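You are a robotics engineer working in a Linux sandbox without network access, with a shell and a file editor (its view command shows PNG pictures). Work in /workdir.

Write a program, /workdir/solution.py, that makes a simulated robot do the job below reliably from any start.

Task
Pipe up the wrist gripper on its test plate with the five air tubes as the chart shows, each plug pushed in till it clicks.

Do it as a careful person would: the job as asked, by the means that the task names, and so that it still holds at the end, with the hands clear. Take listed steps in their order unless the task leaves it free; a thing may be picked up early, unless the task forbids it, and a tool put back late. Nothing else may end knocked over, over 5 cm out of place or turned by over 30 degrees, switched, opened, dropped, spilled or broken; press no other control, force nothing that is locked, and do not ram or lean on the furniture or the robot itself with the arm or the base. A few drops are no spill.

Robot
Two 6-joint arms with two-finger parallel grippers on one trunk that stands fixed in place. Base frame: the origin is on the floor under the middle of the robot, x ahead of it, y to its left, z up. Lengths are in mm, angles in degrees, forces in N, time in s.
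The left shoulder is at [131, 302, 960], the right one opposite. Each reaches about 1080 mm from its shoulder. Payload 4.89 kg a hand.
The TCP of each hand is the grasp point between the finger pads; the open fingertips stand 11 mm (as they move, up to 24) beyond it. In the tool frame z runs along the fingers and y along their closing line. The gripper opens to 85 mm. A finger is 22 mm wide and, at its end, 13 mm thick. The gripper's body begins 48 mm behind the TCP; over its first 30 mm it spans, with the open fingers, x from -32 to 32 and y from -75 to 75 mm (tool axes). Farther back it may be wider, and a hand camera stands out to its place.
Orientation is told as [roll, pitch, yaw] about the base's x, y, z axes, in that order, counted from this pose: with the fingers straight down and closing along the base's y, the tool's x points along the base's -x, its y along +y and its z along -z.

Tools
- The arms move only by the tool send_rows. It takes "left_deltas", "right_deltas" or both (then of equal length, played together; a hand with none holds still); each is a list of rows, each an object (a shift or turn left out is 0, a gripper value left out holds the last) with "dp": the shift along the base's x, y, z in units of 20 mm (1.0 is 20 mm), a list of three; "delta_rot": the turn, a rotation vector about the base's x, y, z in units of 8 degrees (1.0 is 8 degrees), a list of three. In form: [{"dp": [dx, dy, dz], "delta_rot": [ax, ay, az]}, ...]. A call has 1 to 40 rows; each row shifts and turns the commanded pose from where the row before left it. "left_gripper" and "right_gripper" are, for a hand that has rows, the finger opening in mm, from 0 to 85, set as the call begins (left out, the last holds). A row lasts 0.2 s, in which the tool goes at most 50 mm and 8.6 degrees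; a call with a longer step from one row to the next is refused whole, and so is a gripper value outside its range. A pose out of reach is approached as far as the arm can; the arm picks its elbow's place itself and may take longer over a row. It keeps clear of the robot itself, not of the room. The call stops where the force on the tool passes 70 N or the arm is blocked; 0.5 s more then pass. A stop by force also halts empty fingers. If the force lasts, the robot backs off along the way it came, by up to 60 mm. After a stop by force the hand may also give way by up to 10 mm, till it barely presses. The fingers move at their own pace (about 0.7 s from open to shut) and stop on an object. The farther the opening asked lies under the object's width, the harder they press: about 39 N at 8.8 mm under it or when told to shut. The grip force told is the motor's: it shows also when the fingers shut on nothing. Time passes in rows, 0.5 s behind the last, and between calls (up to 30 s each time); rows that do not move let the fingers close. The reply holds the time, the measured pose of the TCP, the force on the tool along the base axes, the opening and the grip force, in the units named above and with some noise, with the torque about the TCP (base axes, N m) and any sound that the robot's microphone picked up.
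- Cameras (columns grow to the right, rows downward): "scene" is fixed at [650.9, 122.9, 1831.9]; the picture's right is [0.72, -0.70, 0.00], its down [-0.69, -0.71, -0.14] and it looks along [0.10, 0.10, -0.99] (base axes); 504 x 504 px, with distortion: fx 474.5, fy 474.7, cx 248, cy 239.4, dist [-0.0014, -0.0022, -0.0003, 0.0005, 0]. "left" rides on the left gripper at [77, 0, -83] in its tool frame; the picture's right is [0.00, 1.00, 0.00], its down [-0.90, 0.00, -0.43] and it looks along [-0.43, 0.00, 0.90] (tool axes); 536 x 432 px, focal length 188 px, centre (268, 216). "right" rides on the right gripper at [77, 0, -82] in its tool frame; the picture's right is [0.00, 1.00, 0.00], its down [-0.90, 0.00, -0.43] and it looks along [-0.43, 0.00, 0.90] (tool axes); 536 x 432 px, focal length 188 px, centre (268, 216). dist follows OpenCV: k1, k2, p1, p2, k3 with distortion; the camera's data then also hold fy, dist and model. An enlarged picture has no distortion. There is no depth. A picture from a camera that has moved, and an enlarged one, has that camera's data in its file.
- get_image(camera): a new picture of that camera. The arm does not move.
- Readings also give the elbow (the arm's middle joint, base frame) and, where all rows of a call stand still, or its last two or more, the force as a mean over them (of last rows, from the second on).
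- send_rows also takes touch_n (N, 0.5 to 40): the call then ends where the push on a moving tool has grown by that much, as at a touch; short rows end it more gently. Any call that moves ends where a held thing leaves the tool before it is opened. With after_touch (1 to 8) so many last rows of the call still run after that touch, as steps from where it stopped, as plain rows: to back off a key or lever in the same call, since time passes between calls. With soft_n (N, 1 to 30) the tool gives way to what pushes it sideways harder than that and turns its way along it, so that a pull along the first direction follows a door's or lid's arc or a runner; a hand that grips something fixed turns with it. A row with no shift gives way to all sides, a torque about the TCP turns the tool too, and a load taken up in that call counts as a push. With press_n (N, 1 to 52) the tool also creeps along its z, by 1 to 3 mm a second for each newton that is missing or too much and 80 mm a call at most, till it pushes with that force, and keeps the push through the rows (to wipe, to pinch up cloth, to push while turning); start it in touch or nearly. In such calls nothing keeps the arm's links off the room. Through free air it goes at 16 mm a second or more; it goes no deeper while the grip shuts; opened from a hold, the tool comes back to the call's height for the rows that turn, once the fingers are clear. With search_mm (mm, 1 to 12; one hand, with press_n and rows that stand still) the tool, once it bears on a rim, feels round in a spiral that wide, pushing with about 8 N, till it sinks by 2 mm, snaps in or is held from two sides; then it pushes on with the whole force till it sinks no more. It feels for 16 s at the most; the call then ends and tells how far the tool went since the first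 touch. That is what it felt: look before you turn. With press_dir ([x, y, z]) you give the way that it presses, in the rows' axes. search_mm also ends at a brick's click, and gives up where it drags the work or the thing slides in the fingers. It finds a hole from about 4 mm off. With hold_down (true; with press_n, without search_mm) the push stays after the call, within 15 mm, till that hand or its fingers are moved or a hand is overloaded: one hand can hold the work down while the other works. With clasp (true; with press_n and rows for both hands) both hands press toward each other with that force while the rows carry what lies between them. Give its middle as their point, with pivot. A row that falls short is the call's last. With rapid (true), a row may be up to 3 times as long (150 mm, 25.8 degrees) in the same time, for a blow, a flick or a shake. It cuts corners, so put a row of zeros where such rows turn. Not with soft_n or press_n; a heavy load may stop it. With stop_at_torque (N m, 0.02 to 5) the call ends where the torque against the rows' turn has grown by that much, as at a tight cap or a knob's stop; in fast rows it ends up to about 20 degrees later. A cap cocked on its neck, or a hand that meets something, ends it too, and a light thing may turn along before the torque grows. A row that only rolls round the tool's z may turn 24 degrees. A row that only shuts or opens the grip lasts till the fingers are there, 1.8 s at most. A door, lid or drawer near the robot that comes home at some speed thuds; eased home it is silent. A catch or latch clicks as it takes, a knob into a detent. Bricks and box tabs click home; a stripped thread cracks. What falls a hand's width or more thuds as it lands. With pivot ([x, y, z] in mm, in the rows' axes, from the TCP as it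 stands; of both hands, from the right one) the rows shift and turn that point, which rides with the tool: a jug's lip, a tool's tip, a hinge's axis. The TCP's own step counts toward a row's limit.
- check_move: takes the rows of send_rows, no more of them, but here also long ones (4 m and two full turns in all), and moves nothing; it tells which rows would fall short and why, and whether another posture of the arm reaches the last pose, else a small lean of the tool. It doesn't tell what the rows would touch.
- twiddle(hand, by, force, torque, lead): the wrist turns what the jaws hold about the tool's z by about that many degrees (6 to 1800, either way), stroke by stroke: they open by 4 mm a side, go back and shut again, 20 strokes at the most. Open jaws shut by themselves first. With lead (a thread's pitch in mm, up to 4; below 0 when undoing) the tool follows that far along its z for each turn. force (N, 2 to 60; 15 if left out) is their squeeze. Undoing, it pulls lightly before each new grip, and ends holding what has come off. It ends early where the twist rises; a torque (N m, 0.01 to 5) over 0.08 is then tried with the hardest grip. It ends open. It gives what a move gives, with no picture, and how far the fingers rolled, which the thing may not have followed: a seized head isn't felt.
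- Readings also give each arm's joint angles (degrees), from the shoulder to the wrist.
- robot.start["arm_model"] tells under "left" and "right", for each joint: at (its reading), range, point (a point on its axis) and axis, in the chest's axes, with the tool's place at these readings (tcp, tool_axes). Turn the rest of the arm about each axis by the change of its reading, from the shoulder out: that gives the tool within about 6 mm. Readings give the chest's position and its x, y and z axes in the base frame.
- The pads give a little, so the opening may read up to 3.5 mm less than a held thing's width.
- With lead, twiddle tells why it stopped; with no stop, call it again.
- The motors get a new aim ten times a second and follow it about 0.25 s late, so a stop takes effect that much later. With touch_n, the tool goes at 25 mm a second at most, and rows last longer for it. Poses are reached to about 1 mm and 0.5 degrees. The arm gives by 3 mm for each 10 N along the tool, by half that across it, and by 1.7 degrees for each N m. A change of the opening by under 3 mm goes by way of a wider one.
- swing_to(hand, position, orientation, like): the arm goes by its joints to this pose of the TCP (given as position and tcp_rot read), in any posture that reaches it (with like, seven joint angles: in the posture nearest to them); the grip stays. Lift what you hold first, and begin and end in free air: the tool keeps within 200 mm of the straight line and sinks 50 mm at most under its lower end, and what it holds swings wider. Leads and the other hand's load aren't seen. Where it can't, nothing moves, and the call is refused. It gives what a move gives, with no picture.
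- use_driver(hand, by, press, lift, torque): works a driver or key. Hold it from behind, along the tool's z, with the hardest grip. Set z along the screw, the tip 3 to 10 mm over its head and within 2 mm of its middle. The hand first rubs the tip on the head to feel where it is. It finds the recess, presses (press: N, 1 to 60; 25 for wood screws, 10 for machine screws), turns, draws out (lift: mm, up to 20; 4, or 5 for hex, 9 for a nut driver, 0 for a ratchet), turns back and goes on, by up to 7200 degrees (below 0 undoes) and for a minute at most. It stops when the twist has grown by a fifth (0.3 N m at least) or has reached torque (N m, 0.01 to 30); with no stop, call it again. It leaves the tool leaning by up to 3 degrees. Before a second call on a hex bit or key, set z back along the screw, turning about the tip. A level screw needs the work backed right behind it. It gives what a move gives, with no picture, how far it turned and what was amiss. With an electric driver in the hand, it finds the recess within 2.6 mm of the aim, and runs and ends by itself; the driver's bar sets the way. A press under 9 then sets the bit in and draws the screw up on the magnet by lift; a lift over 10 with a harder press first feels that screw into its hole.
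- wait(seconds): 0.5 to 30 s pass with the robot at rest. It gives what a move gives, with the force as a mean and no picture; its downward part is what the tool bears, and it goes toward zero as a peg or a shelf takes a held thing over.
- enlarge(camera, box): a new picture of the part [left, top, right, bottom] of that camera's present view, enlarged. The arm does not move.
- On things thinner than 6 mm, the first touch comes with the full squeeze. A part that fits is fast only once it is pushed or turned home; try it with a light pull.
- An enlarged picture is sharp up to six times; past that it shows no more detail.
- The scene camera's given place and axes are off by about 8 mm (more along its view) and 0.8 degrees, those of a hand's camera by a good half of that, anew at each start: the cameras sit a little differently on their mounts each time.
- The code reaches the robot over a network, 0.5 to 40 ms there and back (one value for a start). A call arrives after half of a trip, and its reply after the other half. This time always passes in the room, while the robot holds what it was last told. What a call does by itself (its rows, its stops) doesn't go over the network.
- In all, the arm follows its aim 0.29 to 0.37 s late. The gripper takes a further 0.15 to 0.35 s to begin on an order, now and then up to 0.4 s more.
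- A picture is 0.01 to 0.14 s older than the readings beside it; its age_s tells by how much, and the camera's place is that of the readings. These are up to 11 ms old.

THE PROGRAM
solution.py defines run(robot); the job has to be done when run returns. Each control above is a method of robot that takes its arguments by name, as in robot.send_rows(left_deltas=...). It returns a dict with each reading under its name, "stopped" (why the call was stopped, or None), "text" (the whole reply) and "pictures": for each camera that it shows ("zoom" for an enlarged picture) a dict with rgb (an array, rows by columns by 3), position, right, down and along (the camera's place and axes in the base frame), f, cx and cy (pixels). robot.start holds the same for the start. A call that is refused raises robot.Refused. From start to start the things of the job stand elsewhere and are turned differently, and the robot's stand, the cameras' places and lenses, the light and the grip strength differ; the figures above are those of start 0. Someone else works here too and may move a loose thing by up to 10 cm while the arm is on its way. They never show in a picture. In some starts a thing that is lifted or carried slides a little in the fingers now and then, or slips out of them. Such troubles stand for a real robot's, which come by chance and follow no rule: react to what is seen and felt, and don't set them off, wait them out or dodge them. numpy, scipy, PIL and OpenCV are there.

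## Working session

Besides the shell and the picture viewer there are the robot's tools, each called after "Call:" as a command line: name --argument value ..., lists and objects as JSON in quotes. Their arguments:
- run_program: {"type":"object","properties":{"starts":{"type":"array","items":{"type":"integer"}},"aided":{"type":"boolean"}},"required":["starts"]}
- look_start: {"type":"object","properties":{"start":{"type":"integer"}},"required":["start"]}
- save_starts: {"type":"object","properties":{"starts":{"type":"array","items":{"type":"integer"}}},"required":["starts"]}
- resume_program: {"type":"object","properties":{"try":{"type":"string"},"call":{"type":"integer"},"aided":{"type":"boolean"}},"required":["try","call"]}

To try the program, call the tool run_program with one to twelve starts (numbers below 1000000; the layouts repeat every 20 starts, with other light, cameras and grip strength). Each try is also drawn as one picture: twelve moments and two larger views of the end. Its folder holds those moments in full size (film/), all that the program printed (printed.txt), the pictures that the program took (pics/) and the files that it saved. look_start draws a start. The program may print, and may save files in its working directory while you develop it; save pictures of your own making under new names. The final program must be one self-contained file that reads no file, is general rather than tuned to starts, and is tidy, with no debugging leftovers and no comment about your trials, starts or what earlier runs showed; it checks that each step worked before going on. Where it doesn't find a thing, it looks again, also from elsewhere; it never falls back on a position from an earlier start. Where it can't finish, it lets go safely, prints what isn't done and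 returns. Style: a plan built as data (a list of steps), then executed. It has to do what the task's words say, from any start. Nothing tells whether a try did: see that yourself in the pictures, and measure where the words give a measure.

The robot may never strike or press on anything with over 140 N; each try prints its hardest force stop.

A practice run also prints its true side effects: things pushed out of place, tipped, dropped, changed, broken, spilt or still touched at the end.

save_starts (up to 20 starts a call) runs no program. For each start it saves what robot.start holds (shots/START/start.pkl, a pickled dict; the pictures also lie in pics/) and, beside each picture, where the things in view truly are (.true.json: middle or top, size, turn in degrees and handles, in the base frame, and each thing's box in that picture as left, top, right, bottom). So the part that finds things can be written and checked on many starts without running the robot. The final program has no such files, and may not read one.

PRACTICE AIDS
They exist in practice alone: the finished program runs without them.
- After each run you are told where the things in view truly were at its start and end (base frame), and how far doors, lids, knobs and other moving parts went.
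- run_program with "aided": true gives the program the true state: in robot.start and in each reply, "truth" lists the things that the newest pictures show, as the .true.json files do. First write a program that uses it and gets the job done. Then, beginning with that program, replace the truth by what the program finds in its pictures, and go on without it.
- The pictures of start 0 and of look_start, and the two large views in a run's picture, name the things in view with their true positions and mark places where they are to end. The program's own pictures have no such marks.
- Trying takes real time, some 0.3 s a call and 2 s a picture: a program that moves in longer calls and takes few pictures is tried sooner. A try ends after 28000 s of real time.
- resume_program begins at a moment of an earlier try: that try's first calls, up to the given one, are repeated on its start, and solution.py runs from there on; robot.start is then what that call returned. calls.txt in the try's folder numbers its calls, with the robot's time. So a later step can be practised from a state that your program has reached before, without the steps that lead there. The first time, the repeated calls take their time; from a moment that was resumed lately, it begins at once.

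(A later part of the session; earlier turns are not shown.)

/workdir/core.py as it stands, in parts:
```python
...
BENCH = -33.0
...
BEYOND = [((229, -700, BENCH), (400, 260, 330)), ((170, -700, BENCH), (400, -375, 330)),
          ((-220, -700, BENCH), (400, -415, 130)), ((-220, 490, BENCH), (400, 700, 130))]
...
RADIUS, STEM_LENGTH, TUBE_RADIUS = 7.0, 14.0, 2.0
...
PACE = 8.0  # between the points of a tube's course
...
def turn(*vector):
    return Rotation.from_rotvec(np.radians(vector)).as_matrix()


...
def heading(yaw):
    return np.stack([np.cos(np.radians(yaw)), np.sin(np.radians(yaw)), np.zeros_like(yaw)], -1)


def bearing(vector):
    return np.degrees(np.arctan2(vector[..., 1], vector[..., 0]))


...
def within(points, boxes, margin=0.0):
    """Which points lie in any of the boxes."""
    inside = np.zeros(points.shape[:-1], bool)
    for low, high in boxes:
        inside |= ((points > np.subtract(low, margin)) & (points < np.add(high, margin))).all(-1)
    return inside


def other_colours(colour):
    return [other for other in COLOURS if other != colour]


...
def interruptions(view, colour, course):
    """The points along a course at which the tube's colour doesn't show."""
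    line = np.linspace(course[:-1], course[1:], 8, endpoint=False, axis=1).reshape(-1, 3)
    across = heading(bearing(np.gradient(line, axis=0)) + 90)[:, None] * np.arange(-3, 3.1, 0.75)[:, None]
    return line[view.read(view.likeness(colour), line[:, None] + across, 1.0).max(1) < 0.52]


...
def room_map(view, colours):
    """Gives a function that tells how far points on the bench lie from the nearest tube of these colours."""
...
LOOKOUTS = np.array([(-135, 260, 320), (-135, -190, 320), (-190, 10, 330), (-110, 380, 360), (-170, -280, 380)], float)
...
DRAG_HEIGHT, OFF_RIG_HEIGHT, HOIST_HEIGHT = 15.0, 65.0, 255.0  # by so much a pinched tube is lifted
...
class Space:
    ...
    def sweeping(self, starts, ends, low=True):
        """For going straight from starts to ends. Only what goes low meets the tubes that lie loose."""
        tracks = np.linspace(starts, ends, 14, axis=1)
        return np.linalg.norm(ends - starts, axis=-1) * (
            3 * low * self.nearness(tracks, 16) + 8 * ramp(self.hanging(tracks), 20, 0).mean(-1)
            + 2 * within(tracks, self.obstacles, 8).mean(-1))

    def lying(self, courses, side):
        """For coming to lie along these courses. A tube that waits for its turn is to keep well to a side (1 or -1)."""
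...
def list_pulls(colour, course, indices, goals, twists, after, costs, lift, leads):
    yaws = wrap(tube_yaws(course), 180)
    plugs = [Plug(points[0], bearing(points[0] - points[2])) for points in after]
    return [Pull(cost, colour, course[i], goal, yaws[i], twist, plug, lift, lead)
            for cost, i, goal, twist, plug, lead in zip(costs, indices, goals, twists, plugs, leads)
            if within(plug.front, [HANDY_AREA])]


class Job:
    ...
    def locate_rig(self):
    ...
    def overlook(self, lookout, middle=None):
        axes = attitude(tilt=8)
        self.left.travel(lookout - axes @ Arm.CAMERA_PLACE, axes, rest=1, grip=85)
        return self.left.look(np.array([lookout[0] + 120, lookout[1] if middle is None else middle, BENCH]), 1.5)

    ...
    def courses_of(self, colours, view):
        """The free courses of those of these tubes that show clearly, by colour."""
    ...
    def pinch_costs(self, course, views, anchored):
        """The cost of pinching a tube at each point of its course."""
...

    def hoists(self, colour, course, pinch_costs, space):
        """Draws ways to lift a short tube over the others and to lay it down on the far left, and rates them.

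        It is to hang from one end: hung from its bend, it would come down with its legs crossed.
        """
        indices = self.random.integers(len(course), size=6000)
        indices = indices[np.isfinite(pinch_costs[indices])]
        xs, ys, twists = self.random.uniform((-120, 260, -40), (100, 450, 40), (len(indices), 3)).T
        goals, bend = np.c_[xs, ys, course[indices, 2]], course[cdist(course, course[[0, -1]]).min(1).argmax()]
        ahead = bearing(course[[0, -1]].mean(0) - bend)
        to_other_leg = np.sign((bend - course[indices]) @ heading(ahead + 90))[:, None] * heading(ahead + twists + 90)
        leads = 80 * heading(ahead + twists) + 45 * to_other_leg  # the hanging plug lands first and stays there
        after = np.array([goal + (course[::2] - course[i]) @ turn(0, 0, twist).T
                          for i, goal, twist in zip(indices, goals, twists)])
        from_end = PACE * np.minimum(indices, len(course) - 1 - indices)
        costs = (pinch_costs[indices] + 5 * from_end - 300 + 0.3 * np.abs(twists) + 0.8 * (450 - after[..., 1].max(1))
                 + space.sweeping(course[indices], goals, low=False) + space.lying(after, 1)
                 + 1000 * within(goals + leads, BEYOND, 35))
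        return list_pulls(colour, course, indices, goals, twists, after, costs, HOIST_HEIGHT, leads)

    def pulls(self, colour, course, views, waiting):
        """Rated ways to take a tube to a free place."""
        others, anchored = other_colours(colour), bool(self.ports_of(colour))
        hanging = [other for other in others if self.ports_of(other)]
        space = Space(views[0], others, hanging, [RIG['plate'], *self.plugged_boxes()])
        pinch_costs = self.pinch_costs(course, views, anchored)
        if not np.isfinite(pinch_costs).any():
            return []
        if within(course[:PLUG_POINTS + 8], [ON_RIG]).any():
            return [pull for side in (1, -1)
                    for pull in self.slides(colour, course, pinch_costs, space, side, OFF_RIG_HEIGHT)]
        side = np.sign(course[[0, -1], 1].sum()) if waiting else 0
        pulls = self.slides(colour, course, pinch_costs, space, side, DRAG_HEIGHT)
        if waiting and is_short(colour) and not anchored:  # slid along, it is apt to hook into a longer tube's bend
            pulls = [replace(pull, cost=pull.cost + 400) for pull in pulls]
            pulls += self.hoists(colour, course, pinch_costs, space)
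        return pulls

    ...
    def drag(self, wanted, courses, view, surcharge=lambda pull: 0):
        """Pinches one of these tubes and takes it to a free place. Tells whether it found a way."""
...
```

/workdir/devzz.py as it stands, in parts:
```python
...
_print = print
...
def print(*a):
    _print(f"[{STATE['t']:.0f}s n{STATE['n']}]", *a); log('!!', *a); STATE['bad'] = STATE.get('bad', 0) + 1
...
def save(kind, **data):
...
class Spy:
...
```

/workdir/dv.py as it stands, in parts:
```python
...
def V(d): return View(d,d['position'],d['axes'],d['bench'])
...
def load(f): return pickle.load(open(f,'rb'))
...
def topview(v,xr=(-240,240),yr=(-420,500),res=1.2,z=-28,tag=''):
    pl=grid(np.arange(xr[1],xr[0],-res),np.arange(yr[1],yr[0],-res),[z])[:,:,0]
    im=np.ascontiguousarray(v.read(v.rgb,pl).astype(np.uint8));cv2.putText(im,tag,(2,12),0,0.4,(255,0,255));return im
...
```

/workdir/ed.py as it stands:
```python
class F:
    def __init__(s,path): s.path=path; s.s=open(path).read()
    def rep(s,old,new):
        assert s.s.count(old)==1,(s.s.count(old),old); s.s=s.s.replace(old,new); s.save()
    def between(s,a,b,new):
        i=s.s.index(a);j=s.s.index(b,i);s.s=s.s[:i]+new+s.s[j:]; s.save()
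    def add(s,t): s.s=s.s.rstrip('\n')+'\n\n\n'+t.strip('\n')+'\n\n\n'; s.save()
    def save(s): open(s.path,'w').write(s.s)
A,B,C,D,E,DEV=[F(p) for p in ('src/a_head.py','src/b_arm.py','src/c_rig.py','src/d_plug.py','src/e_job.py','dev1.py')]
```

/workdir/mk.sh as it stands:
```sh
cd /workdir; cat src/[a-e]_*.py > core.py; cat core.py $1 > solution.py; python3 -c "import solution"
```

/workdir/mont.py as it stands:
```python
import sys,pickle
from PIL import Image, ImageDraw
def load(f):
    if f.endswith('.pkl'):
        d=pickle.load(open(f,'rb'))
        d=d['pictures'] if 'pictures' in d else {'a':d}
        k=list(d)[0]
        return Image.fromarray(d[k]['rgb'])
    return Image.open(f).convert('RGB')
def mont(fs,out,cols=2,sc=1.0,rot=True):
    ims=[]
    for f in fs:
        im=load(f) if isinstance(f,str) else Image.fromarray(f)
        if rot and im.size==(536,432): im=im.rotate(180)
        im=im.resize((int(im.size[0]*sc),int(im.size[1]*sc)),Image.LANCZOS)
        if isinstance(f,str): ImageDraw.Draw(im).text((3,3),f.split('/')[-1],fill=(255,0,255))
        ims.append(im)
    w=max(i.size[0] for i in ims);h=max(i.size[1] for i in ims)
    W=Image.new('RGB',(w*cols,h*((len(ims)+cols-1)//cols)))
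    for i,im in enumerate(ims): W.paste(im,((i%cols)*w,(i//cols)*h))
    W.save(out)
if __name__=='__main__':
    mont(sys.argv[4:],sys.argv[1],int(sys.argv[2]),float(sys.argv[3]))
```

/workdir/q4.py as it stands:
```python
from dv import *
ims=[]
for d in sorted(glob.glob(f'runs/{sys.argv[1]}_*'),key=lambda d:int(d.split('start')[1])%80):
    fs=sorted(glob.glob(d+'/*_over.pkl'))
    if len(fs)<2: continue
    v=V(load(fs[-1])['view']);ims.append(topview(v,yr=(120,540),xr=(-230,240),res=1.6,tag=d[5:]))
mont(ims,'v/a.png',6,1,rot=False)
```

```bash
cd /workdir; cat > q5.py <<'EOF'
from dv import *
ims=[]
for r in sys.argv[1:]:
    fs=sorted(glob.glob(f'runs/{r.replace("/","*start")}/*_over.pkl'))
    for f in fs:
        d=load(f);v=V(d['view'])
        if v.position[1]>100: break
    ims.append(topview(v,yr=(60,540),xr=(-240,240),res=0.8,tag=f[5:]))
mont(ims,'v/a.png',2,1,rot=False)
EOF
python3 q5.py 038/208 039/213 040/95 039/219
```

```text
(no output)
```

View /workdir/v/a.png

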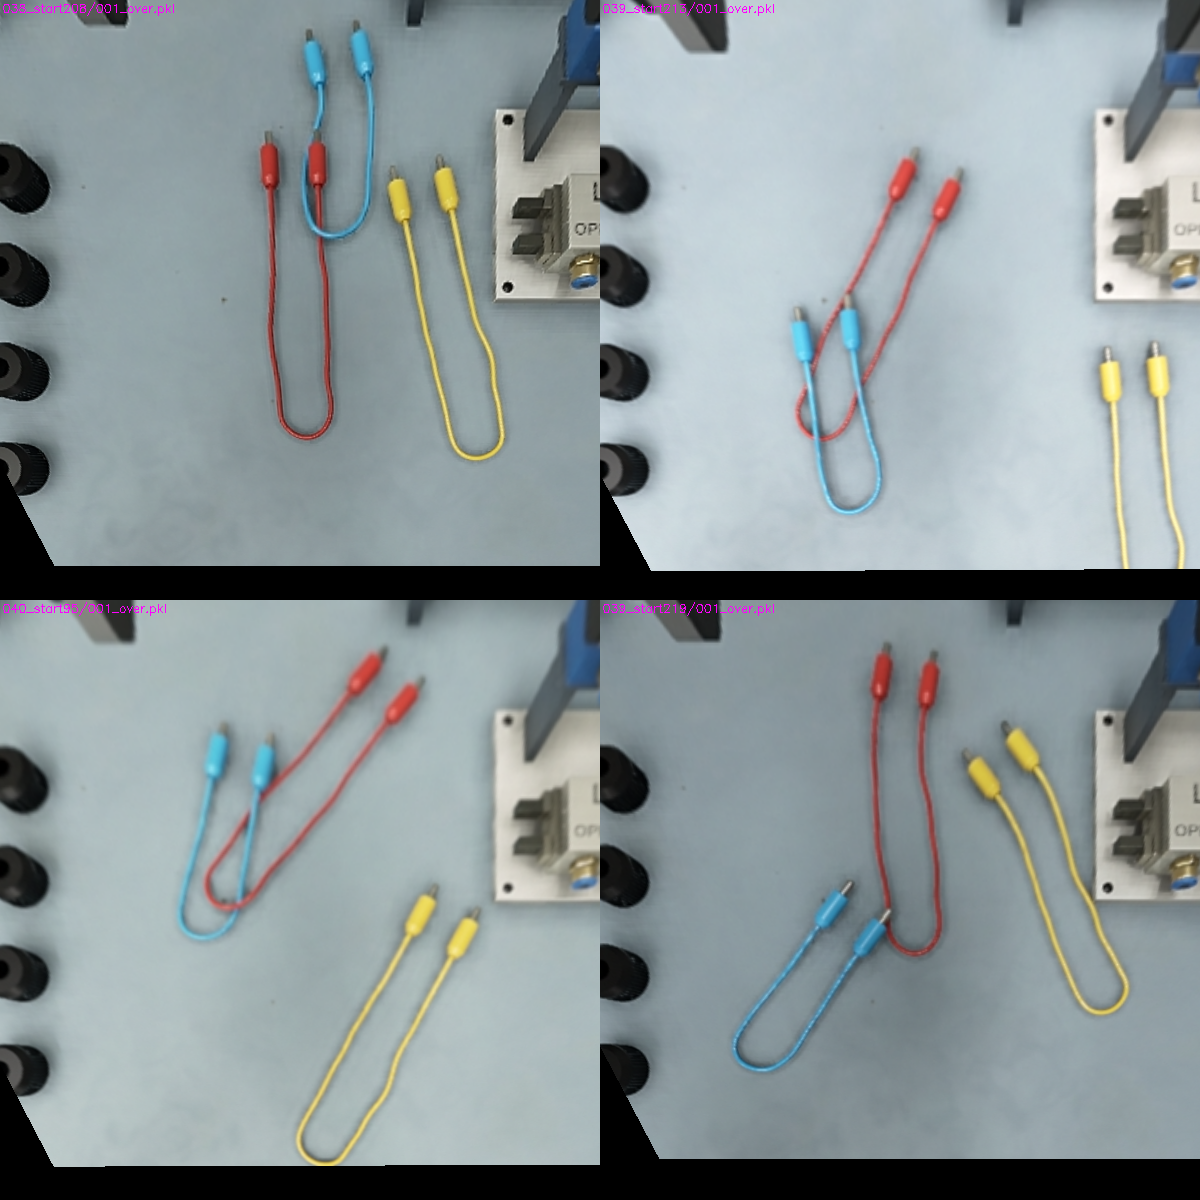

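```bash
cd /workdir; for s in 15 55 95 135 35; do echo == $s; cat runs/040_start$s/log.txt | cut -c1-170; done
```

```text
== 15
wide 0
      LANE ['blue']
   2 course blue 45 -21
      pull 1988 blue left cost 242 [ 69.6 336.8 -29. ] -> [-111.   398.7] twist -9 lift 255 plug (-57,378,-21,y-23)
   3 tube [ 69.6 336.8 -29. ] -15 (array([ 69.7, 337.3, -29. ]), np.float64(-11.286869115636676))
      take left lean 0 at [ 69.7 337.3  -8.9] err [0.4 0.2 3.7] w 12.5 slack 3.5
== 55
wide 0
      LANE ['blue']
   2 course blue 45 -25
      pull 1893 blue left cost 291 [ 82.7 333.8 -25. ] -> [-88.2 409.1] twist 5 lift 255 plug (-41,407,-25,y-2)
   3 tube [ 82.7 333.8 -25. ] -8 (array([ 82.8, 334.8, -25. ]), np.float64(-7.500000000000114))
      STOP 44.5 call 30 stopped in row 6 (left hand): the force on the tool changed by as much as was asked; the commanded pose now li
      take left lean 0 at [ 82.8 334.8  -8.9] err [-0.2  0.7  3. ] w 3.3 slack 7.5
REACH left [150.4 320.2 247.3] [133.  324.8 185.7]
== 95
wide 0
      LANE ['blue']
   2 course blue 45 -25
      pull 1925 blue left cost 160 [ 69.5 337.1 -29. ] -> [-111.   398.7] twist -9 lift 255 plug (-53,380,-25,y-16)
   3 tube [ 69.5 337.1 -29. ] -15 (array([ 69.5, 337.1, -29. ]), np.float64(-11.123487438431738))
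      take left lean 0 at [ 69.5 337.1  -8.9] err [-0.   0.8  3.2] w 3.2 slack 3.5
== 135
wide 0
      LANE ['blue']
   2 course blue 45 -27
      pull 1870 blue left cost 159 [ 71.1 336.7 -29. ] -> [-111.   398.7] twist -9 lift 255 plug (-51,379,-29,y-19)
   3 tube [ 71.1 336.7 -29. ] -10 (array([ 71.2, 337.2, -29. ]), np.float64(-9.723558346258756))
      take left lean 0 at [ 71.2 337.2  -8.9] err [-0.6  1.   3.8] w 12.4 slack 3.5
== 35
wide 2
      LANE ['blue']
   2 course blue 45 -19
      pull 2007 blue left cost -32 [ 83.3 375.1 -29. ] -> [-76.2 382.7] twist -38 lift 255 plug (-73,317,-19,y-52)
   3 tube [ 83.3 375.1 -29. ] -16 (array([ 83. , 374.1, -29. ]), np.float64(-16.12109543655754))
      take left lean 0 at [ 83.  374.1  -8.9] err [ 0.2 -0.  -0. ] w 2.6 slack 3.5
```

```bash
cd /workdir; cat > p14.py <<'EOF'
from ed import *
E.between("    def hoists(self", "    def pulls(self", '''    def hoists(self, colour, course, pinch_costs, space, view):
        """Draws ways to lift a short tube over the others and to lay it down on the far left, and rates them.

        It is to hang from one end: hung from its bend, it would come down with its legs crossed. A leg that runs
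        under another tube goes up first, since its plug would turn that one over if it came last.
        """
        indices = self.random.choice(np.flatnonzero(np.isfinite(pinch_costs)), 2000)
        xs, ys, twists = self.random.uniform((-120, 260, -30), (100, 450, 30), (len(indices), 3)).T
        goals, bend = np.c_[xs, ys, course[indices, 2]], course[cdist(course, course[[0, -1]]).min(1).argmax()]
        ahead = bearing(course[[0, -1]].mean(0) - bend)
        to_other_leg = np.sign((bend - course[indices]) @ heading(ahead + 90))[:, None] * heading(ahead + twists + 90)
        leads = 80 * heading(ahead + twists) + 45 * to_other_leg  # the hanging plug lands first and stays there
        after = np.array([goal + (course[::2] - course[i]) @ turn(0, 0, twist).T
                          for i, goal, twist in zip(indices, goals, twists)])
        gaps = interruptions(view, colour, course[3:-3])
        under = cdist(gaps[space.room(gaps) < 7], course).argmin(1)
        ends = [0, len(course) - 1]
        if len(under):
            ends = [min(ends, key=lambda end: abs(end - under.mean()))]
        from_end = PACE * np.abs(indices[:, None] - ends).min(1)
        costs = (pinch_costs[indices] + 5 * from_end - 300 + 0.6 * np.abs(twists) + 0.8 * (430 - after[..., 1].mean(1))
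                 + space.sweeping(course[indices], goals, low=False) + space.lying(after, 1)
                 + 1000 * within(goals + leads, BEYOND, 35))
        return list_pulls(colour, course, indices, goals, twists, after, costs, HOIST_HEIGHT, leads)

''')
E.rep("pulls += self.hoists(colour, course, pinch_costs, space)", "pulls += self.hoists(colour, course, pinch_costs, space, views[0])")
EOF
python3 p14.py; cat > q6.py <<'EOF'
from dv import *
import core
class R: pass
for r in sys.argv[1:]:
    f=sorted(glob.glob(f'runs/{r.replace("/","*start")}/*_course.pkl'))
    for f in f:
        d=load(f)
        if d['colour']!='blue': continue
        views=[V(v) for v in d['views']];c=d['courses'][0]
        room=room_map(views[0],other_colours('blue'))
        gaps=interruptions(views[0],'blue',c[3:-3]);under=cdist(gaps[room(gaps)<7],c).argmin(1)
        print(f,len(c),'under',under,'ends',c[0],c[-1],'z',c[5:10,2],c[-10:-5,2]);break
EOF
python3 q6.py 040/15 040/55 040/95 040/135 040/35 040/75 040/115 040/155 038/208 037/188 035/148 039/213 037/193 036/173 039/219 033/159 039/215 032/115
```

```text
runs/040_start15/002_course.pkl 45 under [17 17 17 17 17 17 17 18 18 18 18 18] ends [126.  324.3 -21. ] [128.8 365.6 -29. ] z [-27. -27. -27. -29. -31.] [-31. -31. -31. -29. -29.]
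runs/040_start55/002_course.pkl 45 under [17 17 17 17 17 17 17 17 18 18 18 18] ends [129.4 327.3 -25. ] [128.4 365.  -27. ] z [-25. -25. -25. -25. -27.] [-29. -27. -27. -27. -27.]
runs/040_start95/002_course.pkl 45 under [ 6  6  6  7 16 17 17 17 17 17 17 17 18 18 18 18 18 18] ends [129.4 327.7 -25. ] [127.4 365.1 -27. ] z [-25. -25. -25. -29. -29.] [-31. -29. -29. -27. -27.]
runs/040_start135/002_course.pkl 45 under [17 17 17 17 17 17 17 17 18 18 18 18 18 18] ends [133.6 326.4 -29. ] [129.9 367.1 -31. ] z [-29. -29. -27. -29. -29.] [-31. -31. -31. -31. -31.]
runs/040_start35/002_course.pkl 45 under [17 17 17 17 17 17 17 18 18 18 18 18 18] ends [126.  324.3 -19. ] [127.9 366.2 -27. ] z [-25. -25. -25. -27. -27.] [-31. -29. -29. -29. -27.]
runs/040_start75/002_course.pkl 45 under [17 17 17 17 17 17 17 18 18 18 18] ends [132.4 328.5 -27. ] [131.1 366.9 -31. ] z [-27. -27. -27. -29. -31.] [-31. -31. -31. -31. -31.]
runs/040_start115/002_course.pkl 45 under [17 17 17 17 17 17 17 17 18 18 18 18 18] ends [127.9 326.8 -23. ] [127.4 365.  -27. ] z [-25. -25. -25. -27. -27.] [-29. -29. -27. -27. -27.]
runs/040_start155/002_course.pkl 45 under [17 17 17 17 17 17 18 18 18] ends [130.5 325.1 -25. ] [129.2 366.6 -29. ] z [-25. -25. -25. -27. -29.] [-31. -31. -29. -29. -29.]
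runs/038_start208/009_course.pkl 40 under [24 24 25 25 25 29 30 30 30] ends [223.  254.2 -29. ] [211.6 290.  -25. ] z [-29. -29. -29. -29. -29.] [-27. -27. -27. -27. -27.]
runs/037_start188/009_course.pkl 40 under [24 25 25 25 25 25 29 29 30 30 30] ends [223.  254.9 -29. ] [202.4 285.2 -17. ] z [-31. -31. -31. -31. -31.] [-29. -29. -29. -27. -25.]
runs/039_start213/011_course.pkl 42 under [ 6  7  7  7  7  7 30 30 30 30 33 33 33 33 33 33] ends [-11.1 376.3 -25. ] [  1.1 337.2 -25. ] z [-25. -25. -27. -27. -27.] [-25. -27. -25. -25. -25.]
runs/037_start193/007_course.pkl 42 under [32 32 33 33 33 33 33] ends [ -7.8 381.7 -27. ] [  0.4 337.5 -27. ] z [-27. -27. -27. -29. -29.] [-29. -29. -29. -27. -27.]
runs/036_start173/007_course.pkl 42 under [32 32] ends [ -9.  378.9 -27. ] [ -2.7 346.3 -27. ] z [-27. -27. -27. -29. -29.] [-29. -27. -27. -27. -27.]
runs/039_start219/006_course.pkl 42 under [] ends [-14.  312.5 -27. ] [  7.5 341.2 -27. ] z [-27. -27. -29. -29. -31.] [-29. -29. -27. -27. -27.]
runs/033_start159/006_course.pkl 42 under [] ends [-10.2 310.3 -29. ] [  7.5 340.2 -21. ] z [-29. -29. -29. -29. -29.] [-27. -27. -27. -27. -27.]
runs/039_start215/006_course.pkl 45 under [17 17 17 17 17 17 17 18 18 18] ends [126.  324.8 -19. ] [130.7 366.7 -29. ] z [-25. -25. -25. -27. -27.] [-31. -29. -29. -29. -29.]
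runs/032_start115/006_course.pkl 45 under [17 17 17 17 17 17 17 18 18 18 18] ends [126.  323.9 -19. ] [128.  364.9 -27. ] z [-25. -25. -25. -27. -29.] [-29. -29. -29. -27. -27.]
```

```bash
cd /workdir; cat > p15.py <<'EOF'
from ed import *
E.rep("""        indices = self.random.choice(np.flatnonzero(np.isfinite(pinch_costs)), 2000)
""", """        course = np.maximum(course, (-np.inf, -np.inf, BENCH + RADIUS - 0.5))  # a plug holds its tube off the bench
        indices = self.random.choice(np.flatnonzero(np.isfinite(pinch_costs)), 2000)
""")
EOF
python3 p15.py
cat > devz.py <<'EOF'

def run(robot):
    job = Job(Spy(robot)); arm = job.left
    job.locate_rig()
    for k in range(3):
        view = job.overlook(LOOKOUTS[0]); courses = job.courses_of(['blue'], view); save('over', view=view, colour='blue', ests=[])
        try:
            job.drag('red', courses, view); break
        except Trouble as e: _print(e)
    view = job.overlook(LOOKOUTS[0]); n = save('over', view=view, colour='blue', ests=[])
EOF
cat dev1.py devz.py > devzz.py; sh mk.sh devzz.py; rm -f log.txt
```

```text
(no output)
```

Call:
run_program --starts '[15,35,55,75,95,115,8,28,13,33,19,39]' --aided true

```text
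start 15: the program ran to its end; ended at 88 s after 40 calls; force stops 0; side effects: none; picture: runs/041_start15/film.png
truly, at the start (base frame, mm): blue air tube middle [844.0, 547.0, 743.0]; blue tube plug middle [935.0, 545.0, 747.0], turned -103.0 degrees; blue tube plug middle [927.0, 508.0, 747.0], turned -103.0 degrees; red air tube middle [891.0, 489.0, 743.0]; red tube plug middle [1000.0, 425.0, 747.0], turned -129.0 degrees; red tube plug middle [976.0, 396.0, 747.0], turned -130.0 degrees; yellow air tube middle [690.0, 424.0, 743.0]; yellow tube plug middle [809.0, 382.0, 747.0], turned -118.0 degrees; yellow tube plug middle [790.0, 348.0, 747.0], turned -118.0 degrees; green air tube middle [740.0, -31.0, 743.0]; green tube plug middle [864.0, -2.0, 747.0], turned -94.0 degrees; green tube plug middle [873.0, -39.0, 747.0], turned -83.0 degrees; black air tube middle [682.0, -50.0, 744.0]; black tube plug middle [820.0, -88.0, 747.0], turned -114.0 degrees; black tube plug middle [784.0, -129.0, 747.0], turned -110.0 degrees; white element middle [725.0, -265.0, 776.0], turned -90.0 degrees
truly, at the end (base frame, mm): blue air tube middle [742.0, 638.0, 743.0]; blue tube plug middle [827.0, 587.0, 747.0], turned -137.0 degrees; blue tube plug middle [783.0, 576.0, 747.0], turned -104.0 degrees; red air tube middle [898.0, 506.0, 743.0]; red tube plug middle [999.0, 431.0, 747.0], turned -136.0 degrees; red tube plug middle [967.0, 401.0, 747.0], turned -138.0 degrees; yellow air tube middle [690.0, 424.0, 743.0]; yellow tube plug middle [809.0, 382.0, 747.0], turned -118.0 degrees; yellow tube plug middle [790.0, 348.0, 747.0], turned -118.0 degrees; green air tube middle [740.0, -31.0, 743.0]; green tube plug middle [864.0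, -2.0, 747.0], turned -94.0 degrees; green tube plug middle [873.0, -39.0, 747.0], turned -83.0 degrees; black air tube middle [682.0, -50.0, 744.0]; black tube plug middle [820.0, -88.0, 747.0], turned -114.0 degrees; black tube plug middle [784.0, -129.0, 747.0], turned -110.0 degrees; star knob middle [745.0, -380.0, 887.0], turned -90.0 degrees

start 35: the program ran to its end; ended at 91 s after 46 calls; force stops 0; side effects: none; picture: runs/041_start35/film.png
truly, at the start (base frame, mm): blue air tube middle [844.0, 547.0, 743.0]; blue tube plug middle [935.0, 545.0, 747.0], turned -103.0 degrees; blue tube plug middle [927.0, 508.0, 747.0], turned -103.0 degrees; red air tube middle [891.0, 489.0, 743.0]; red tube plug middle [1000.0, 425.0, 747.0], turned -129.0 degrees; red tube plug middle [976.0, 396.0, 747.0], turned -130.0 degrees; yellow air tube middle [690.0, 424.0, 743.0]; yellow tube plug middle [809.0, 382.0, 747.0], turned -118.0 degrees; yellow tube plug middle [790.0, 348.0, 747.0], turned -118.0 degrees; green air tube middle [740.0, -31.0, 743.0]; green tube plug middle [864.0, -2.0, 747.0], turned -94.0 degrees; green tube plug middle [873.0, -39.0, 747.0], turned -83.0 degrees; black air tube middle [682.0, -50.0, 744.0]; black tube plug middle [820.0, -88.0, 747.0], turned -114.0 degrees; black tube plug middle [784.0, -129.0, 747.0], turned -110.0 degrees; white element middle [725.0, -265.0, 776.0], turned -90.0 degrees
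truly, at the end (base frame, mm): blue air tube middle [760.0, 636.0, 744.0]; blue tube plug middle [859.0, 581.0, 747.0], turned -133.0 degrees; blue tube plug middle [777.0, 574.0, 747.0], turned -110.0 degrees; red air tube middle [899.0, 501.0, 743.0]; red tube plug middle [997.0, 424.0, 747.0], turned -137.0 degrees; red tube plug middle [970.0, 397.0, 747.0], turned -137.0 degrees; yellow air tube middle [690.0, 424.0, 743.0]; yellow tube plug middle [809.0, 382.0, 747.0], turned -118.0 degrees; yellow tube plug middle [790.0, 348.0, 747.0], turned -118.0 degrees; green air tube middle [740.0, -31.0, 743.0]; green tube plug middle [864.0, -2.0, 747.0], turned -94.0 degrees; green tube plug middle [873.0, -39.0, 747.0], turned -83.0 degrees; black air tube middle [682.0, -50.0, 744.0]; black tube plug middle [820.0, -88.0, 747.0], turned -114.0 degrees; black tube plug middle [784.0, -129.0, 747.0], turned -110.0 degrees; star knob middle [745.0, -380.0, 887.0], turned -90.0 degrees

start 55: the program ran to its end; ended at 87 s after 40 calls; force stops 0; side effects: none; picture: runs/041_start55/film.png
truly, at the start (base frame, mm): blue air tube middle [844.0, 547.0, 743.0]; blue tube plug middle [935.0, 545.0, 747.0], turned -103.0 degrees; blue tube plug middle [926.0, 508.0, 747.0], turned -103.0 degrees; red air tube middle [891.0, 489.0, 743.0]; red tube plug middle [999.0, 426.0, 747.0], turned -129.0 degrees; red tube plug middle [976.0, 396.0, 747.0], turned -130.0 degrees; yellow air tube middle [690.0, 425.0, 743.0]; yellow tube plug middle [808.0, 382.0, 747.0], turned -118.0 degrees; yellow tube plug middle [790.0, 349.0, 747.0], turned -118.0 degrees; green air tube middle [740.0, -31.0, 743.0]; green tube plug middle [864.0,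 -1.0, 747.0], turned -94.0 degrees; green tube plug middle [873.0, -39.0, 747.0], turned -83.0 degrees; black air tube middle [682.0, -49.0, 744.0]; black tube plug middle [820.0, -88.0, 747.0], turned -114.0 degrees; black tube plug middle [784.0, -129.0, 747.0], turned -110.0 degrees; knurled collet nut middle [680.0, 704.0, 753.0], turned 180.0 degrees
truly, at the end (base frame, mm): blue air tube middle [725.0, 629.0, 743.0]; blue tube plug middle [812.0, 590.0, 747.0], turned -121.0 degrees; blue tube plug middle [786.0, 575.0, 747.0], turned -106.0 degrees; red air tube middle [899.0, 500.0, 743.0]; red tube plug middle [1002.0, 426.0, 747.0], turned -133.0 degrees; red tube plug middle [974.0, 399.0, 747.0], turned -134.0 degrees; yellow air tube middle [690.0, 425.0, 743.0]; yellow tube plug middle [808.0, 382.0, 747.0], turned -118.0 degrees; yellow tube plug middle [790.0, 349.0, 747.0], turned -118.0 degrees; green air tube middle [740.0, -31.0, 743.0]; green tube plug middle [864.0, -1.0, 747.0], turned -94.0 degrees; green tube plug middle [873.0, -39.0, 747.0], turned -83.0 degrees; black air tube middle [682.0, -49.0, 744.0]; black tube plug middle [820.0, -88.0, 747.0], turned -114.0 degrees; black tube plug middle [784.0, -129.0, 747.0], turned -110.0 degrees; star knob middle [745.0, -380.0, 887.0], turned -90.0 degrees

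start 75: the program ran to its end; ended at 93 s after 41 calls; force stops 0; side effects: none; picture: runs/041_start75/film.png
truly, at the start (base frame, mm): blue air tube middle [844.0, 547.0, 743.0]; blue tube plug middle [935.0, 545.0, 747.0], turned -103.0 degrees; blue tube plug middle [927.0, 508.0, 747.0], turned -103.0 degrees; red air tube middle [891.0, 489.0, 743.0]; red tube plug middle [1000.0, 425.0, 747.0], turned -129.0 degrees; red tube plug middle [976.0, 396.0, 747.0], turned -130.0 degrees; yellow air tube middle [690.0, 424.0, 743.0]; yellow tube plug middle [809.0, 382.0, 747.0], turned -118.0 degrees; yellow tube plug middle [790.0, 348.0, 747.0], turned -118.0 degrees; green air tube middle [740.0, -31.0, 743.0]; green tube plug middle [864.0, -2.0, 747.0], turned -94.0 degrees; green tube plug middle [873.0, -39.0, 747.0], turned -83.0 degrees; black air tube middle [682.0, -50.0, 744.0]; black tube plug middle [820.0, -88.0, 747.0], turned -114.0 degrees; black tube plug middle [784.0, -129.0, 747.0], turned -110.0 degrees; white element middle [725.0, -265.0, 776.0], turned -90.0 degrees
truly, at the end (base frame, mm): blue air tube middle [680.0, 614.0, 743.0]; blue tube plug middle [778.0, 617.0, 747.0], turned -101.0 degrees; blue tube plug middle [753.0, 571.0, 747.0], turned -92.0 degrees; red air tube middle [897.0, 497.0, 743.0]; red tube plug middle [1002.0, 427.0, 747.0], turned -131.0 degrees; red tube plug middle [975.0, 399.0, 747.0], turned -132.0 degrees; yellow air tube middle [690.0, 424.0, 743.0]; yellow tube plug middle [809.0, 382.0, 747.0], turned -118.0 degrees; yellow tube plug middle [790.0, 348.0, 747.0], turned -118.0 degrees; green air tube middle [740.0, -31.0, 743.0]; green tube plug middle [864.0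, -2.0, 747.0], turned -94.0 degrees; green tube plug middle [873.0, -39.0, 747.0], turned -83.0 degrees; black air tube middle [682.0, -50.0, 744.0]; black tube plug middle [820.0, -88.0, 747.0], turned -114.0 degrees; black tube plug middle [784.0, -129.0, 747.0], turned -110.0 degrees; star knob middle [745.0, -380.0, 887.0], turned -90.0 degrees

start 95: the program ran to its end; ended at 95 s after 43 calls; force stops 0; side effects: none; picture: runs/041_start95/film.png
truly, at the start (base frame, mm): blue air tube middle [844.0, 547.0, 743.0]; blue tube plug middle [935.0, 545.0, 747.0], turned -103.0 degrees; blue tube plug middle [927.0, 508.0, 747.0], turned -103.0 degrees; red air tube middle [891.0, 489.0, 743.0]; red tube plug middle [1000.0, 425.0, 747.0], turned -129.0 degrees; red tube plug middle [976.0, 396.0, 747.0], turned -130.0 degrees; yellow air tube middle [690.0, 424.0, 743.0]; yellow tube plug middle [809.0, 382.0, 747.0], turned -118.0 degrees; yellow tube plug middle [790.0, 348.0, 747.0], turned -118.0 degrees; green air tube middle [740.0, -31.0, 743.0]; green tube plug middle [864.0, -2.0, 747.0], turned -94.0 degrees; green tube plug middle [873.0, -39.0, 747.0], turned -83.0 degrees; black air tube middle [682.0, -50.0, 744.0]; black tube plug middle [820.0, -88.0, 747.0], turned -114.0 degrees; black tube plug middle [784.0, -129.0, 747.0], turned -110.0 degrees; knurled collet nut middle [680.0, 704.0, 753.0], turned 180.0 degrees
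truly, at the end (base frame, mm): blue air tube middle [682.0, 611.0, 743.0]; blue tube plug middle [777.0, 595.0, 747.0], turned -111.0 degrees; blue tube plug middle [752.0, 572.0, 747.0], turned -92.0 degrees; red air tube middle [895.0, 498.0, 743.0]; red tube plug middle [1001.0, 428.0, 747.0], turned -132.0 degrees; red tube plug middle [971.0, 398.0, 747.0], turned -133.0 degrees; yellow air tube middle [690.0, 424.0, 743.0]; yellow tube plug middle [809.0, 382.0, 747.0], turned -118.0 degrees; yellow tube plug middle [790.0, 348.0, 747.0], turned -118.0 degrees; green air tube middle [740.0, -31.0, 743.0]; green tube plug middle [864.0, -2.0, 747.0], turned -94.0 degrees; green tube plug middle [873.0, -39.0, 747.0], turned -83.0 degrees; black air tube middle [682.0, -50.0, 744.0]; black tube plug middle [820.0, -88.0, 747.0], turned -114.0 degrees; black tube plug middle [784.0, -129.0, 747.0], turned -110.0 degrees; star knob middle [745.0, -380.0, 887.0], turned -90.0 degrees

start 115: the program ran to its end; ended at 93 s after 46 calls; force stops 0; side effects: none; picture: runs/041_start115/film.png
truly, at the start (base frame, mm): blue air tube middle [844.0, 547.0, 743.0]; blue tube plug middle [935.0, 545.0, 747.0], turned -103.0 degrees; blue tube plug middle [927.0, 508.0, 747.0], turned -103.0 degrees; red air tube middle [891.0, 489.0, 743.0]; red tube plug middle [1000.0, 425.0, 747.0], turned -129.0 degrees; red tube plug middle [976.0, 396.0, 747.0], turned -130.0 degrees; yellow air tube middle [690.0, 424.0, 743.0]; yellow tube plug middle [809.0, 382.0, 747.0], turned -118.0 degrees; yellow tube plug middle [790.0, 348.0, 747.0], turned -118.0 degrees; green air tube middle [740.0, -31.0, 743.0]; green tube plug middle [864.0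, -2.0, 747.0], turned -94.0 degrees; green tube plug middle [873.0, -39.0, 747.0], turned -83.0 degrees; black air tube middle [682.0, -50.0, 744.0]; black tube plug middle [820.0, -88.0, 747.0], turned -114.0 degrees; black tube plug middle [784.0, -129.0, 747.0], turned -110.0 degrees; white element middle [725.0, -265.0, 776.0], turned -90.0 degrees
truly, at the end (base frame, mm): blue air tube middle [716.0, 627.0, 743.0]; blue tube plug middle [802.0, 589.0, 747.0], turned -123.0 degrees; blue tube plug middle [780.0, 579.0, 747.0], turned -101.0 degrees; red air tube middle [897.0, 497.0, 743.0]; red tube plug middle [1002.0, 426.0, 747.0], turned -132.0 degrees; red tube plug middle [974.0, 397.0, 747.0], turned -133.0 degrees; yellow air tube middle [690.0, 424.0, 743.0]; yellow tube plug middle [809.0, 382.0, 747.0], turned -118.0 degrees; yellow tube plug middle [790.0, 348.0, 747.0], turned -118.0 degrees; green air tube middle [740.0, -31.0, 743.0]; green tube plug middle [864.0, -2.0, 747.0], turned -94.0 degrees; green tube plug middle [873.0, -39.0, 747.0], turned -83.0 degrees; black air tube middle [682.0, -50.0, 744.0]; black tube plug middle [820.0, -88.0, 747.0], turned -114.0 degrees; black tube plug middle [784.0, -129.0, 747.0], turned -110.0 degrees; star knob middle [745.0, -380.0, 887.0], turned -90.0 degrees

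start 8: the program ran to its end; ended at 96 s after 39 calls; force stops 0; side effects: none; picture: runs/041_start8/film.png
truly, at the start (base frame, mm): blue air tube middle [924.0, 449.0, 744.0]; blue tube plug middle [1007.0, 469.0, 747.0], turned -78.0 degrees; blue tube plug middle [1015.0, 432.0, 747.0], turned -78.0 degrees; red air tube middle [803.0, 481.0, 743.0]; red tube plug middle [926.0, 504.0, 747.0], turned -88.0 degrees; red tube plug middle [928.0, 466.0, 747.0], turned -88.0 degrees; yellow air tube middle [783.0, 355.0, 743.0]; yellow tube plug middle [899.0, 402.0, 747.0], turned -76.0 degrees; yellow tube plug middle [908.0, 365.0, 747.0], turned -76.0 degrees; green air tube middle [864.0, 12.0, 743.0]; green tube plug middle [996.0, 18.0, 747.0], turned -104.0 degrees; green tube plug middle [987.0, -19.0, 747.0], turned -104.0 degrees; black air tube middle [805.0, -163.0, 743.0]; black tube plug middle [922.0, -95.0, 747.0], turned -68.0 degrees; black tube plug middle [937.0, -130.0, 747.0], turned -68.0 degrees; knurled collet nut middle [680.0, 704.0, 753.0], turned 180.0 degrees
truly, at the end (base frame, mm): blue air tube middle [786.0, 562.0, 744.0]; blue tube plug middle [871.0, 567.0, 747.0], turned -90.0 degrees; blue tube plug middle [872.0, 519.0, 747.0], turned -97.0 degrees; red air tube middle [808.0, 470.0, 743.0]; red tube plug middle [936.0, 481.0, 747.0], turned -87.0 degrees; red tube plug middle [927.0, 462.0, 747.0], turned -86.0 degrees; yellow air tube middle [783.0, 355.0, 743.0]; yellow tube plug middle [899.0, 402.0, 747.0], turned -76.0 degrees; yellow tube plug middle [908.0, 365.0, 747.0], turned -76.0 degrees; green air tube middle [864.0, 12.0, 743.0]; green tube plug middle [996.0, 18.0,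 747.0], turned -104.0 degrees; green tube plug middle [987.0, -19.0, 747.0], turned -104.0 degrees; black air tube middle [805.0, -163.0, 743.0]; black tube plug middle [922.0, -95.0, 747.0], turned -68.0 degrees; black tube plug middle [937.0, -130.0, 747.0], turned -68.0 degrees; star knob middle [745.0, -380.0, 887.0], turned -90.0 degrees

start 28: the program ran to its end; ended at 97 s after 40 calls; force stops 0; side effects: none; picture: runs/041_start28/film.png
truly, at the start (base frame, mm): blue air tube middle [924.0, 448.0, 744.0]; blue tube plug middle [1007.0, 469.0, 747.0], turned -78.0 degrees; blue tube plug middle [1015.0, 431.0, 747.0], turned -78.0 degrees; red air tube middle [803.0, 480.0, 743.0]; red tube plug middle [927.0, 504.0, 747.0], turned -88.0 degrees; red tube plug middle [928.0, 466.0, 747.0], turned -88.0 degrees; yellow air tube middle [783.0, 354.0, 743.0]; yellow tube plug middle [899.0, 401.0, 747.0], turned -76.0 degrees; yellow tube plug middle [908.0, 365.0, 747.0], turned -76.0 degrees; green air tube middle [864.0, 11.0, 743.0]; green tube plug middle [996.0, 17.0, 747.0], turned -104.0 degrees; green tube plug middle [987.0, -19.0, 747.0], turned -104.0 degrees; black air tube middle [805.0, -163.0, 743.0]; black tube plug middle [922.0, -95.0, 747.0], turned -68.0 degrees; black tube plug middle [937.0, -130.0, 747.0], turned -68.0 degrees; star knob middle [745.0, -380.0, 887.0], turned -90.0 degrees
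truly, at the end (base frame, mm): blue air tube middle [781.0, 572.0, 747.0]; blue tube plug middle [856.0, 622.0, 747.0], turned -64.0 degrees; blue tube plug middle [868.0, 558.0, 747.0], turned -51.0 degrees; red air tube middle [803.0, 480.0, 743.0]; red tube plug middle [927.0, 504.0, 747.0], turned -88.0 degrees; red tube plug middle [927.0, 465.0, 747.0], turned -88.0 degrees; yellow air tube middle [783.0, 354.0, 743.0]; yellow tube plug middle [899.0, 401.0, 747.0], turned -76.0 degrees; yellow tube plug middle [908.0, 365.0, 747.0], turned -76.0 degrees; green air tube middle [864.0, 11.0, 743.0]; green tube plug middle [996.0, 17.0, 747.0], turned -104.0 degrees; green tube plug middle [987.0, -19.0, 747.0], turned -104.0 degrees; black air tube middle [805.0, -163.0, 743.0]; black tube plug middle [922.0, -95.0, 747.0], turned -68.0 degrees; black tube plug middle [937.0, -130.0, 747.0], turned -68.0 degrees; star knob middle [745.0, -380.0, 887.0], turned -90.0 degrees

start 13: the program ran to its end; ended at 91 s after 42 calls; force stops 0; side effects: none; picture: runs/041_start13/film.png
truly, at the start (base frame, mm): blue air tube middle [705.0, 525.0, 745.0]; blue tube plug middle [788.0, 558.0, 747.0], turned -80.0 degrees; blue tube plug middle [798.0, 519.0, 747.0], turned -83.0 degrees; red air tube middle [796.0, 512.0, 743.0]; red tube plug middle [916.0, 476.0, 747.0], turned -116.0 degrees; red tube plug middle [900.0, 441.0, 747.0], turned -116.0 degrees; yellow air tube middle [635.0, 281.0, 742.0]; yellow tube plug middle [757.0, 313.0, 747.0], turned -84.0 degrees; yellow tube plug middle [761.0, 275.0, 747.0], turned -84.0 degrees; green air tube middle [872.0, -36.0, 743.0]; green tube plug middle [999.0, -9.0, 747.0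], turned -90.0 degrees; green tube plug middle [1002.0, -47.0, 747.0], turned -86.0 degrees; black air tube middle [803.0, -46.0, 744.0]; black tube plug middle [936.0, -73.0, 747.0], turned -109.0 degrees; black tube plug middle [923.0, -108.0, 747.0], turned -104.0 degrees; star knob middle [745.0, -380.0, 887.0], turned -90.0 degrees
truly, at the end (base frame, mm): blue air tube middle [810.0, 585.0, 744.0]; blue tube plug middle [895.0, 548.0, 747.0], turned -116.0 degrees; blue tube plug middle [892.0, 582.0, 747.0], turned -87.0 degrees; red air tube middle [787.0, 497.0, 743.0]; red tube plug middle [911.0, 479.0, 747.0], turned -109.0 degrees; red tube plug middle [901.0, 441.0, 747.0], turned -112.0 degrees; yellow air tube middle [635.0, 281.0, 742.0]; yellow tube plug middle [757.0, 313.0, 747.0], turned -84.0 degrees; yellow tube plug middle [761.0, 275.0, 747.0], turned -84.0 degrees; green air tube middle [872.0, -36.0, 743.0]; green tube plug middle [999.0, -9.0, 747.0], turned -90.0 degrees; green tube plug middle [1002.0, -47.0, 747.0], turned -86.0 degrees; black air tube middle [803.0, -46.0, 744.0]; black tube plug middle [936.0, -73.0, 747.0], turned -109.0 degrees; black tube plug middle [923.0, -108.0, 747.0], turned -104.0 degrees; star knob middle [745.0, -380.0, 887.0], turned -90.0 degrees

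start 33: the program ran to its end; ended at 94 s after 41 calls; force stops 0; side effects: none; picture: runs/041_start33/film.png
truly, at the start (base frame, mm): blue air tube middle [705.0, 525.0, 745.0]; blue tube plug middle [788.0, 558.0, 747.0], turned -80.0 degrees; blue tube plug middle [798.0, 519.0, 747.0], turned -83.0 degrees; red air tube middle [796.0, 512.0, 743.0]; red tube plug middle [916.0, 476.0, 747.0], turned -116.0 degrees; red tube plug middle [900.0, 441.0, 747.0], turned -116.0 degrees; yellow air tube middle [635.0, 281.0, 742.0]; yellow tube plug middle [757.0, 313.0, 747.0], turned -84.0 degrees; yellow tube plug middle [761.0, 275.0, 747.0], turned -84.0 degrees; green air tube middle [872.0, -36.0, 743.0]; green tube plug middle [999.0, -9.0, 747.0], turned -90.0 degrees; green tube plug middle [1002.0, -47.0, 747.0], turned -86.0 degrees; black air tube middle [803.0, -46.0, 744.0]; black tube plug middle [936.0, -73.0, 747.0], turned -109.0 degrees; black tube plug middle [923.0, -108.0, 747.0], turned -104.0 degrees; white element middle [725.0, -265.0, 776.0], turned -90.0 degrees
truly, at the end (base frame, mm): blue air tube middle [794.0, 621.0, 743.0]; blue tube plug middle [886.0, 588.0, 747.0], turned -122.0 degrees; blue tube plug middle [851.0, 561.0, 747.0], turned -109.0 degrees; red air tube middle [794.0, 508.0, 743.0]; red tube plug middle [916.0, 476.0, 747.0], turned -115.0 degrees; red tube plug middle [900.0, 441.0, 747.0], turned -119.0 degrees; yellow air tube middle [635.0, 281.0, 742.0]; yellow tube plug middle [757.0, 313.0, 747.0], turned -84.0 degrees; yellow tube plug middle [761.0, 275.0, 747.0], turned -84.0 degrees; green air tube middle [872.0, -36.0, 743.0]; green tube plug middle [999.0, -9.0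, 747.0], turned -90.0 degrees; green tube plug middle [1002.0, -47.0, 747.0], turned -86.0 degrees; black air tube middle [803.0, -46.0, 744.0]; black tube plug middle [936.0, -73.0, 747.0], turned -109.0 degrees; black tube plug middle [923.0, -108.0, 747.0], turned -104.0 degrees; star knob middle [745.0, -380.0, 887.0], turned -90.0 degrees

start 19: the program ran to its end; ended at 92 s after 45 calls; force stops 0; side effects: none; picture: runs/041_start19/film.png
truly, at the start (base frame, mm): blue air tube middle [731.0, 569.0, 743.0]; blue tube plug middle [813.0, 531.0, 747.0], turned -127.0 degrees; blue tube plug middle [790.0, 500.0, 747.0], turned -127.0 degrees; red air tube middle [871.0, 476.0, 743.0]; red tube plug middle [998.0, 494.0, 747.0], turned -100.0 degrees; red tube plug middle [992.0, 456.0, 747.0], turned -100.0 degrees; yellow air tube middle [817.0, 346.0, 743.0]; yellow tube plug middle [917.0, 416.0, 747.0], turned -54.0 degrees; yellow tube plug middle [939.0, 385.0, 747.0], turned -54.0 degrees; green air tube middle [680.0, 57.0, 743.0]; green tube plug middle [797.0, -2.0, 747.0], turned -125.0 degrees; green tube plug middle [775.0, -33.0, 747.0], turned -125.0 degrees; black air tube middle [723.0, -57.0, 743.0]; black tube plug middle [846.0, -114.0, 747.0], turned -123.0 degrees; black tube plug middle [826.0, -146.0, 747.0], turned -123.0 degrees; white element middle [725.0, -265.0, 776.0], turned -90.0 degrees
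truly, at the end (base frame, mm): blue air tube middle [739.0, 614.0, 743.0]; blue tube plug middle [835.0, 589.0, 747.0], turned -117.0 degrees; blue tube plug middle [792.0, 546.0, 747.0], turned -117.0 degrees; red air tube middle [871.0, 476.0, 743.0]; red tube plug middle [998.0, 494.0, 747.0], turned -100.0 degrees; red tube plug middle [992.0, 456.0, 747.0], turned -100.0 degrees; yellow air tube middle [817.0, 346.0, 743.0]; yellow tube plug middle [917.0, 416.0, 747.0], turned -54.0 degrees; yellow tube plug middle [939.0, 385.0, 747.0], turned -54.0 degrees; green air tube middle [680.0, 57.0, 743.0]; green tube plug middle [797.0, -2.0, 747.0], turned -125.0 degrees; green tube plug middle [775.0, -33.0, 747.0], turned -125.0 degrees; black air tube middle [723.0, -57.0, 743.0]; black tube plug middle [846.0, -114.0, 747.0], turned -123.0 degrees; black tube plug middle [826.0, -146.0, 747.0], turned -123.0 degrees; star knob middle [745.0, -380.0, 887.0], turned -90.0 degrees

start 39: the program ran to its end; ended at 87 s after 39 calls; force stops 0; side effects: none; picture: runs/041_start39/film.png
truly, at the start (base frame, mm): blue air tube middle [731.0, 569.0, 743.0]; blue tube plug middle [813.0, 531.0, 747.0], turned -127.0 degrees; blue tube plug middle [790.0, 500.0, 747.0], turned -127.0 degrees; red air tube middle [871.0, 476.0, 743.0]; red tube plug middle [998.0, 494.0, 747.0], turned -100.0 degrees; red tube plug middle [992.0, 456.0, 747.0], turned -100.0 degrees; yellow air tube middle [817.0, 346.0, 743.0]; yellow tube plug middle [917.0, 416.0, 747.0], turned -54.0 degrees; yellow tube plug middle [939.0, 385.0, 747.0], turned -54.0 degrees; green air tube middle [680.0, 57.0, 743.0]; green tube plug middle [797.0, -2.0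, 747.0], turned -125.0 degrees; green tube plug middle [775.0, -33.0, 747.0], turned -125.0 degrees; black air tube middle [723.0, -57.0, 743.0]; black tube plug middle [846.0, -114.0, 747.0], turned -123.0 degrees; black tube plug middle [826.0, -146.0, 747.0], turned -123.0 degrees; white element middle [725.0, -265.0, 776.0], turned -90.0 degrees
truly, at the end (base frame, mm): blue air tube middle [717.0, 610.0, 743.0]; blue tube plug middle [787.0, 547.0, 747.0], turned -143.0 degrees; blue tube plug middle [760.0, 541.0, 747.0], turned -124.0 degrees; red air tube middle [871.0, 476.0, 743.0]; red tube plug middle [998.0, 494.0, 747.0], turned -100.0 degrees; red tube plug middle [992.0, 456.0, 747.0], turned -100.0 degrees; yellow air tube middle [817.0, 346.0, 743.0]; yellow tube plug middle [917.0, 416.0, 747.0], turned -54.0 degrees; yellow tube plug middle [939.0, 385.0, 747.0], turned -54.0 degrees; green air tube middle [680.0, 57.0, 743.0]; green tube plug middle [797.0, -2.0, 747.0], turned -125.0 degrees; green tube plug middle [775.0, -33.0, 747.0], turned -125.0 degrees; black air tube middle [723.0, -57.0, 743.0]; black tube plug middle [846.0, -114.0, 747.0], turned -123.0 degrees; black tube plug middle [826.0, -146.0, 747.0], turned -123.0 degrees; star knob middle [745.0, -380.0, 887.0], turned -90.0 degrees
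```

```bash
cd /workdir; python3 q4.py 041; grep -h "pull " runs/041*/log.txt | cut -c1-140
```

```text
      pull 1734 blue left cost 306 [ 71.  337.6 -26.5] -> [-74.7 410.4] twist -1 lift 255 plug (-12,399,-26,y-11)
      pull 1772 blue left cost 440 [-115.   321.6  -26.5] -> [-21.1 394.6] twist -26 lift 255 plug (101,401,-25,y-16)
      pull 1801 blue left cost 310 [ 67.9 337.1 -26.5] -> [-74.7 410.4] twist -1 lift 255 plug (-15,400,-25,y-11)
      pull 2219 blue left cost 11 [-57.5 343.5 -26.5] -> [-62.2 387.5] twist 19 lift 255 plug (1,407,-23,y-19)
      pull 1247 blue left cost 522 [ 65.6 252.6 -26.5] -> [-70.8 374.7] twist 7 lift 255 plug (79,390,-23,y13)
      pull 1778 blue left cost 338 [-72.2 331.7 -26.5] -> [-16.9 402.4] twist -25 lift 255 plug (59,420,-26,y-17)
      pull 1744 blue left cost 204 [ 71.  336.9 -26.5] -> [-74.7 410.4] twist -1 lift 255 plug (-14,399,-26,y-11)
      pull 2240 blue left cost 5 [-55.9 342.8 -26.5] -> [-87.6 385. ] twist 7 lift 255 plug (-19,391,-26,y-30)
      pull 1753 blue left cost 331 [ 67.  335.5 -25. ] -> [-74.7 410.4] twist -1 lift 255 plug (-14,401,-23,y-9)
      pull 1736 blue left cost 247 [ 71.1 337.  -26.5] -> [-103.4  396.2] twist 14 lift 255 plug (-41,398,-26,y1)
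      pull 1206 blue left cost 523 [ 65.6 252.8 -26.5] -> [-70.8 374.7] twist 7 lift 255 plug (82,392,-26,y14)
      pull 1749 blue left cost 169 [ 71.1 337.2 -26.5] -> [-103.4  396.2] twist 14 lift 255 plug (-41,398,-26,y1)
```

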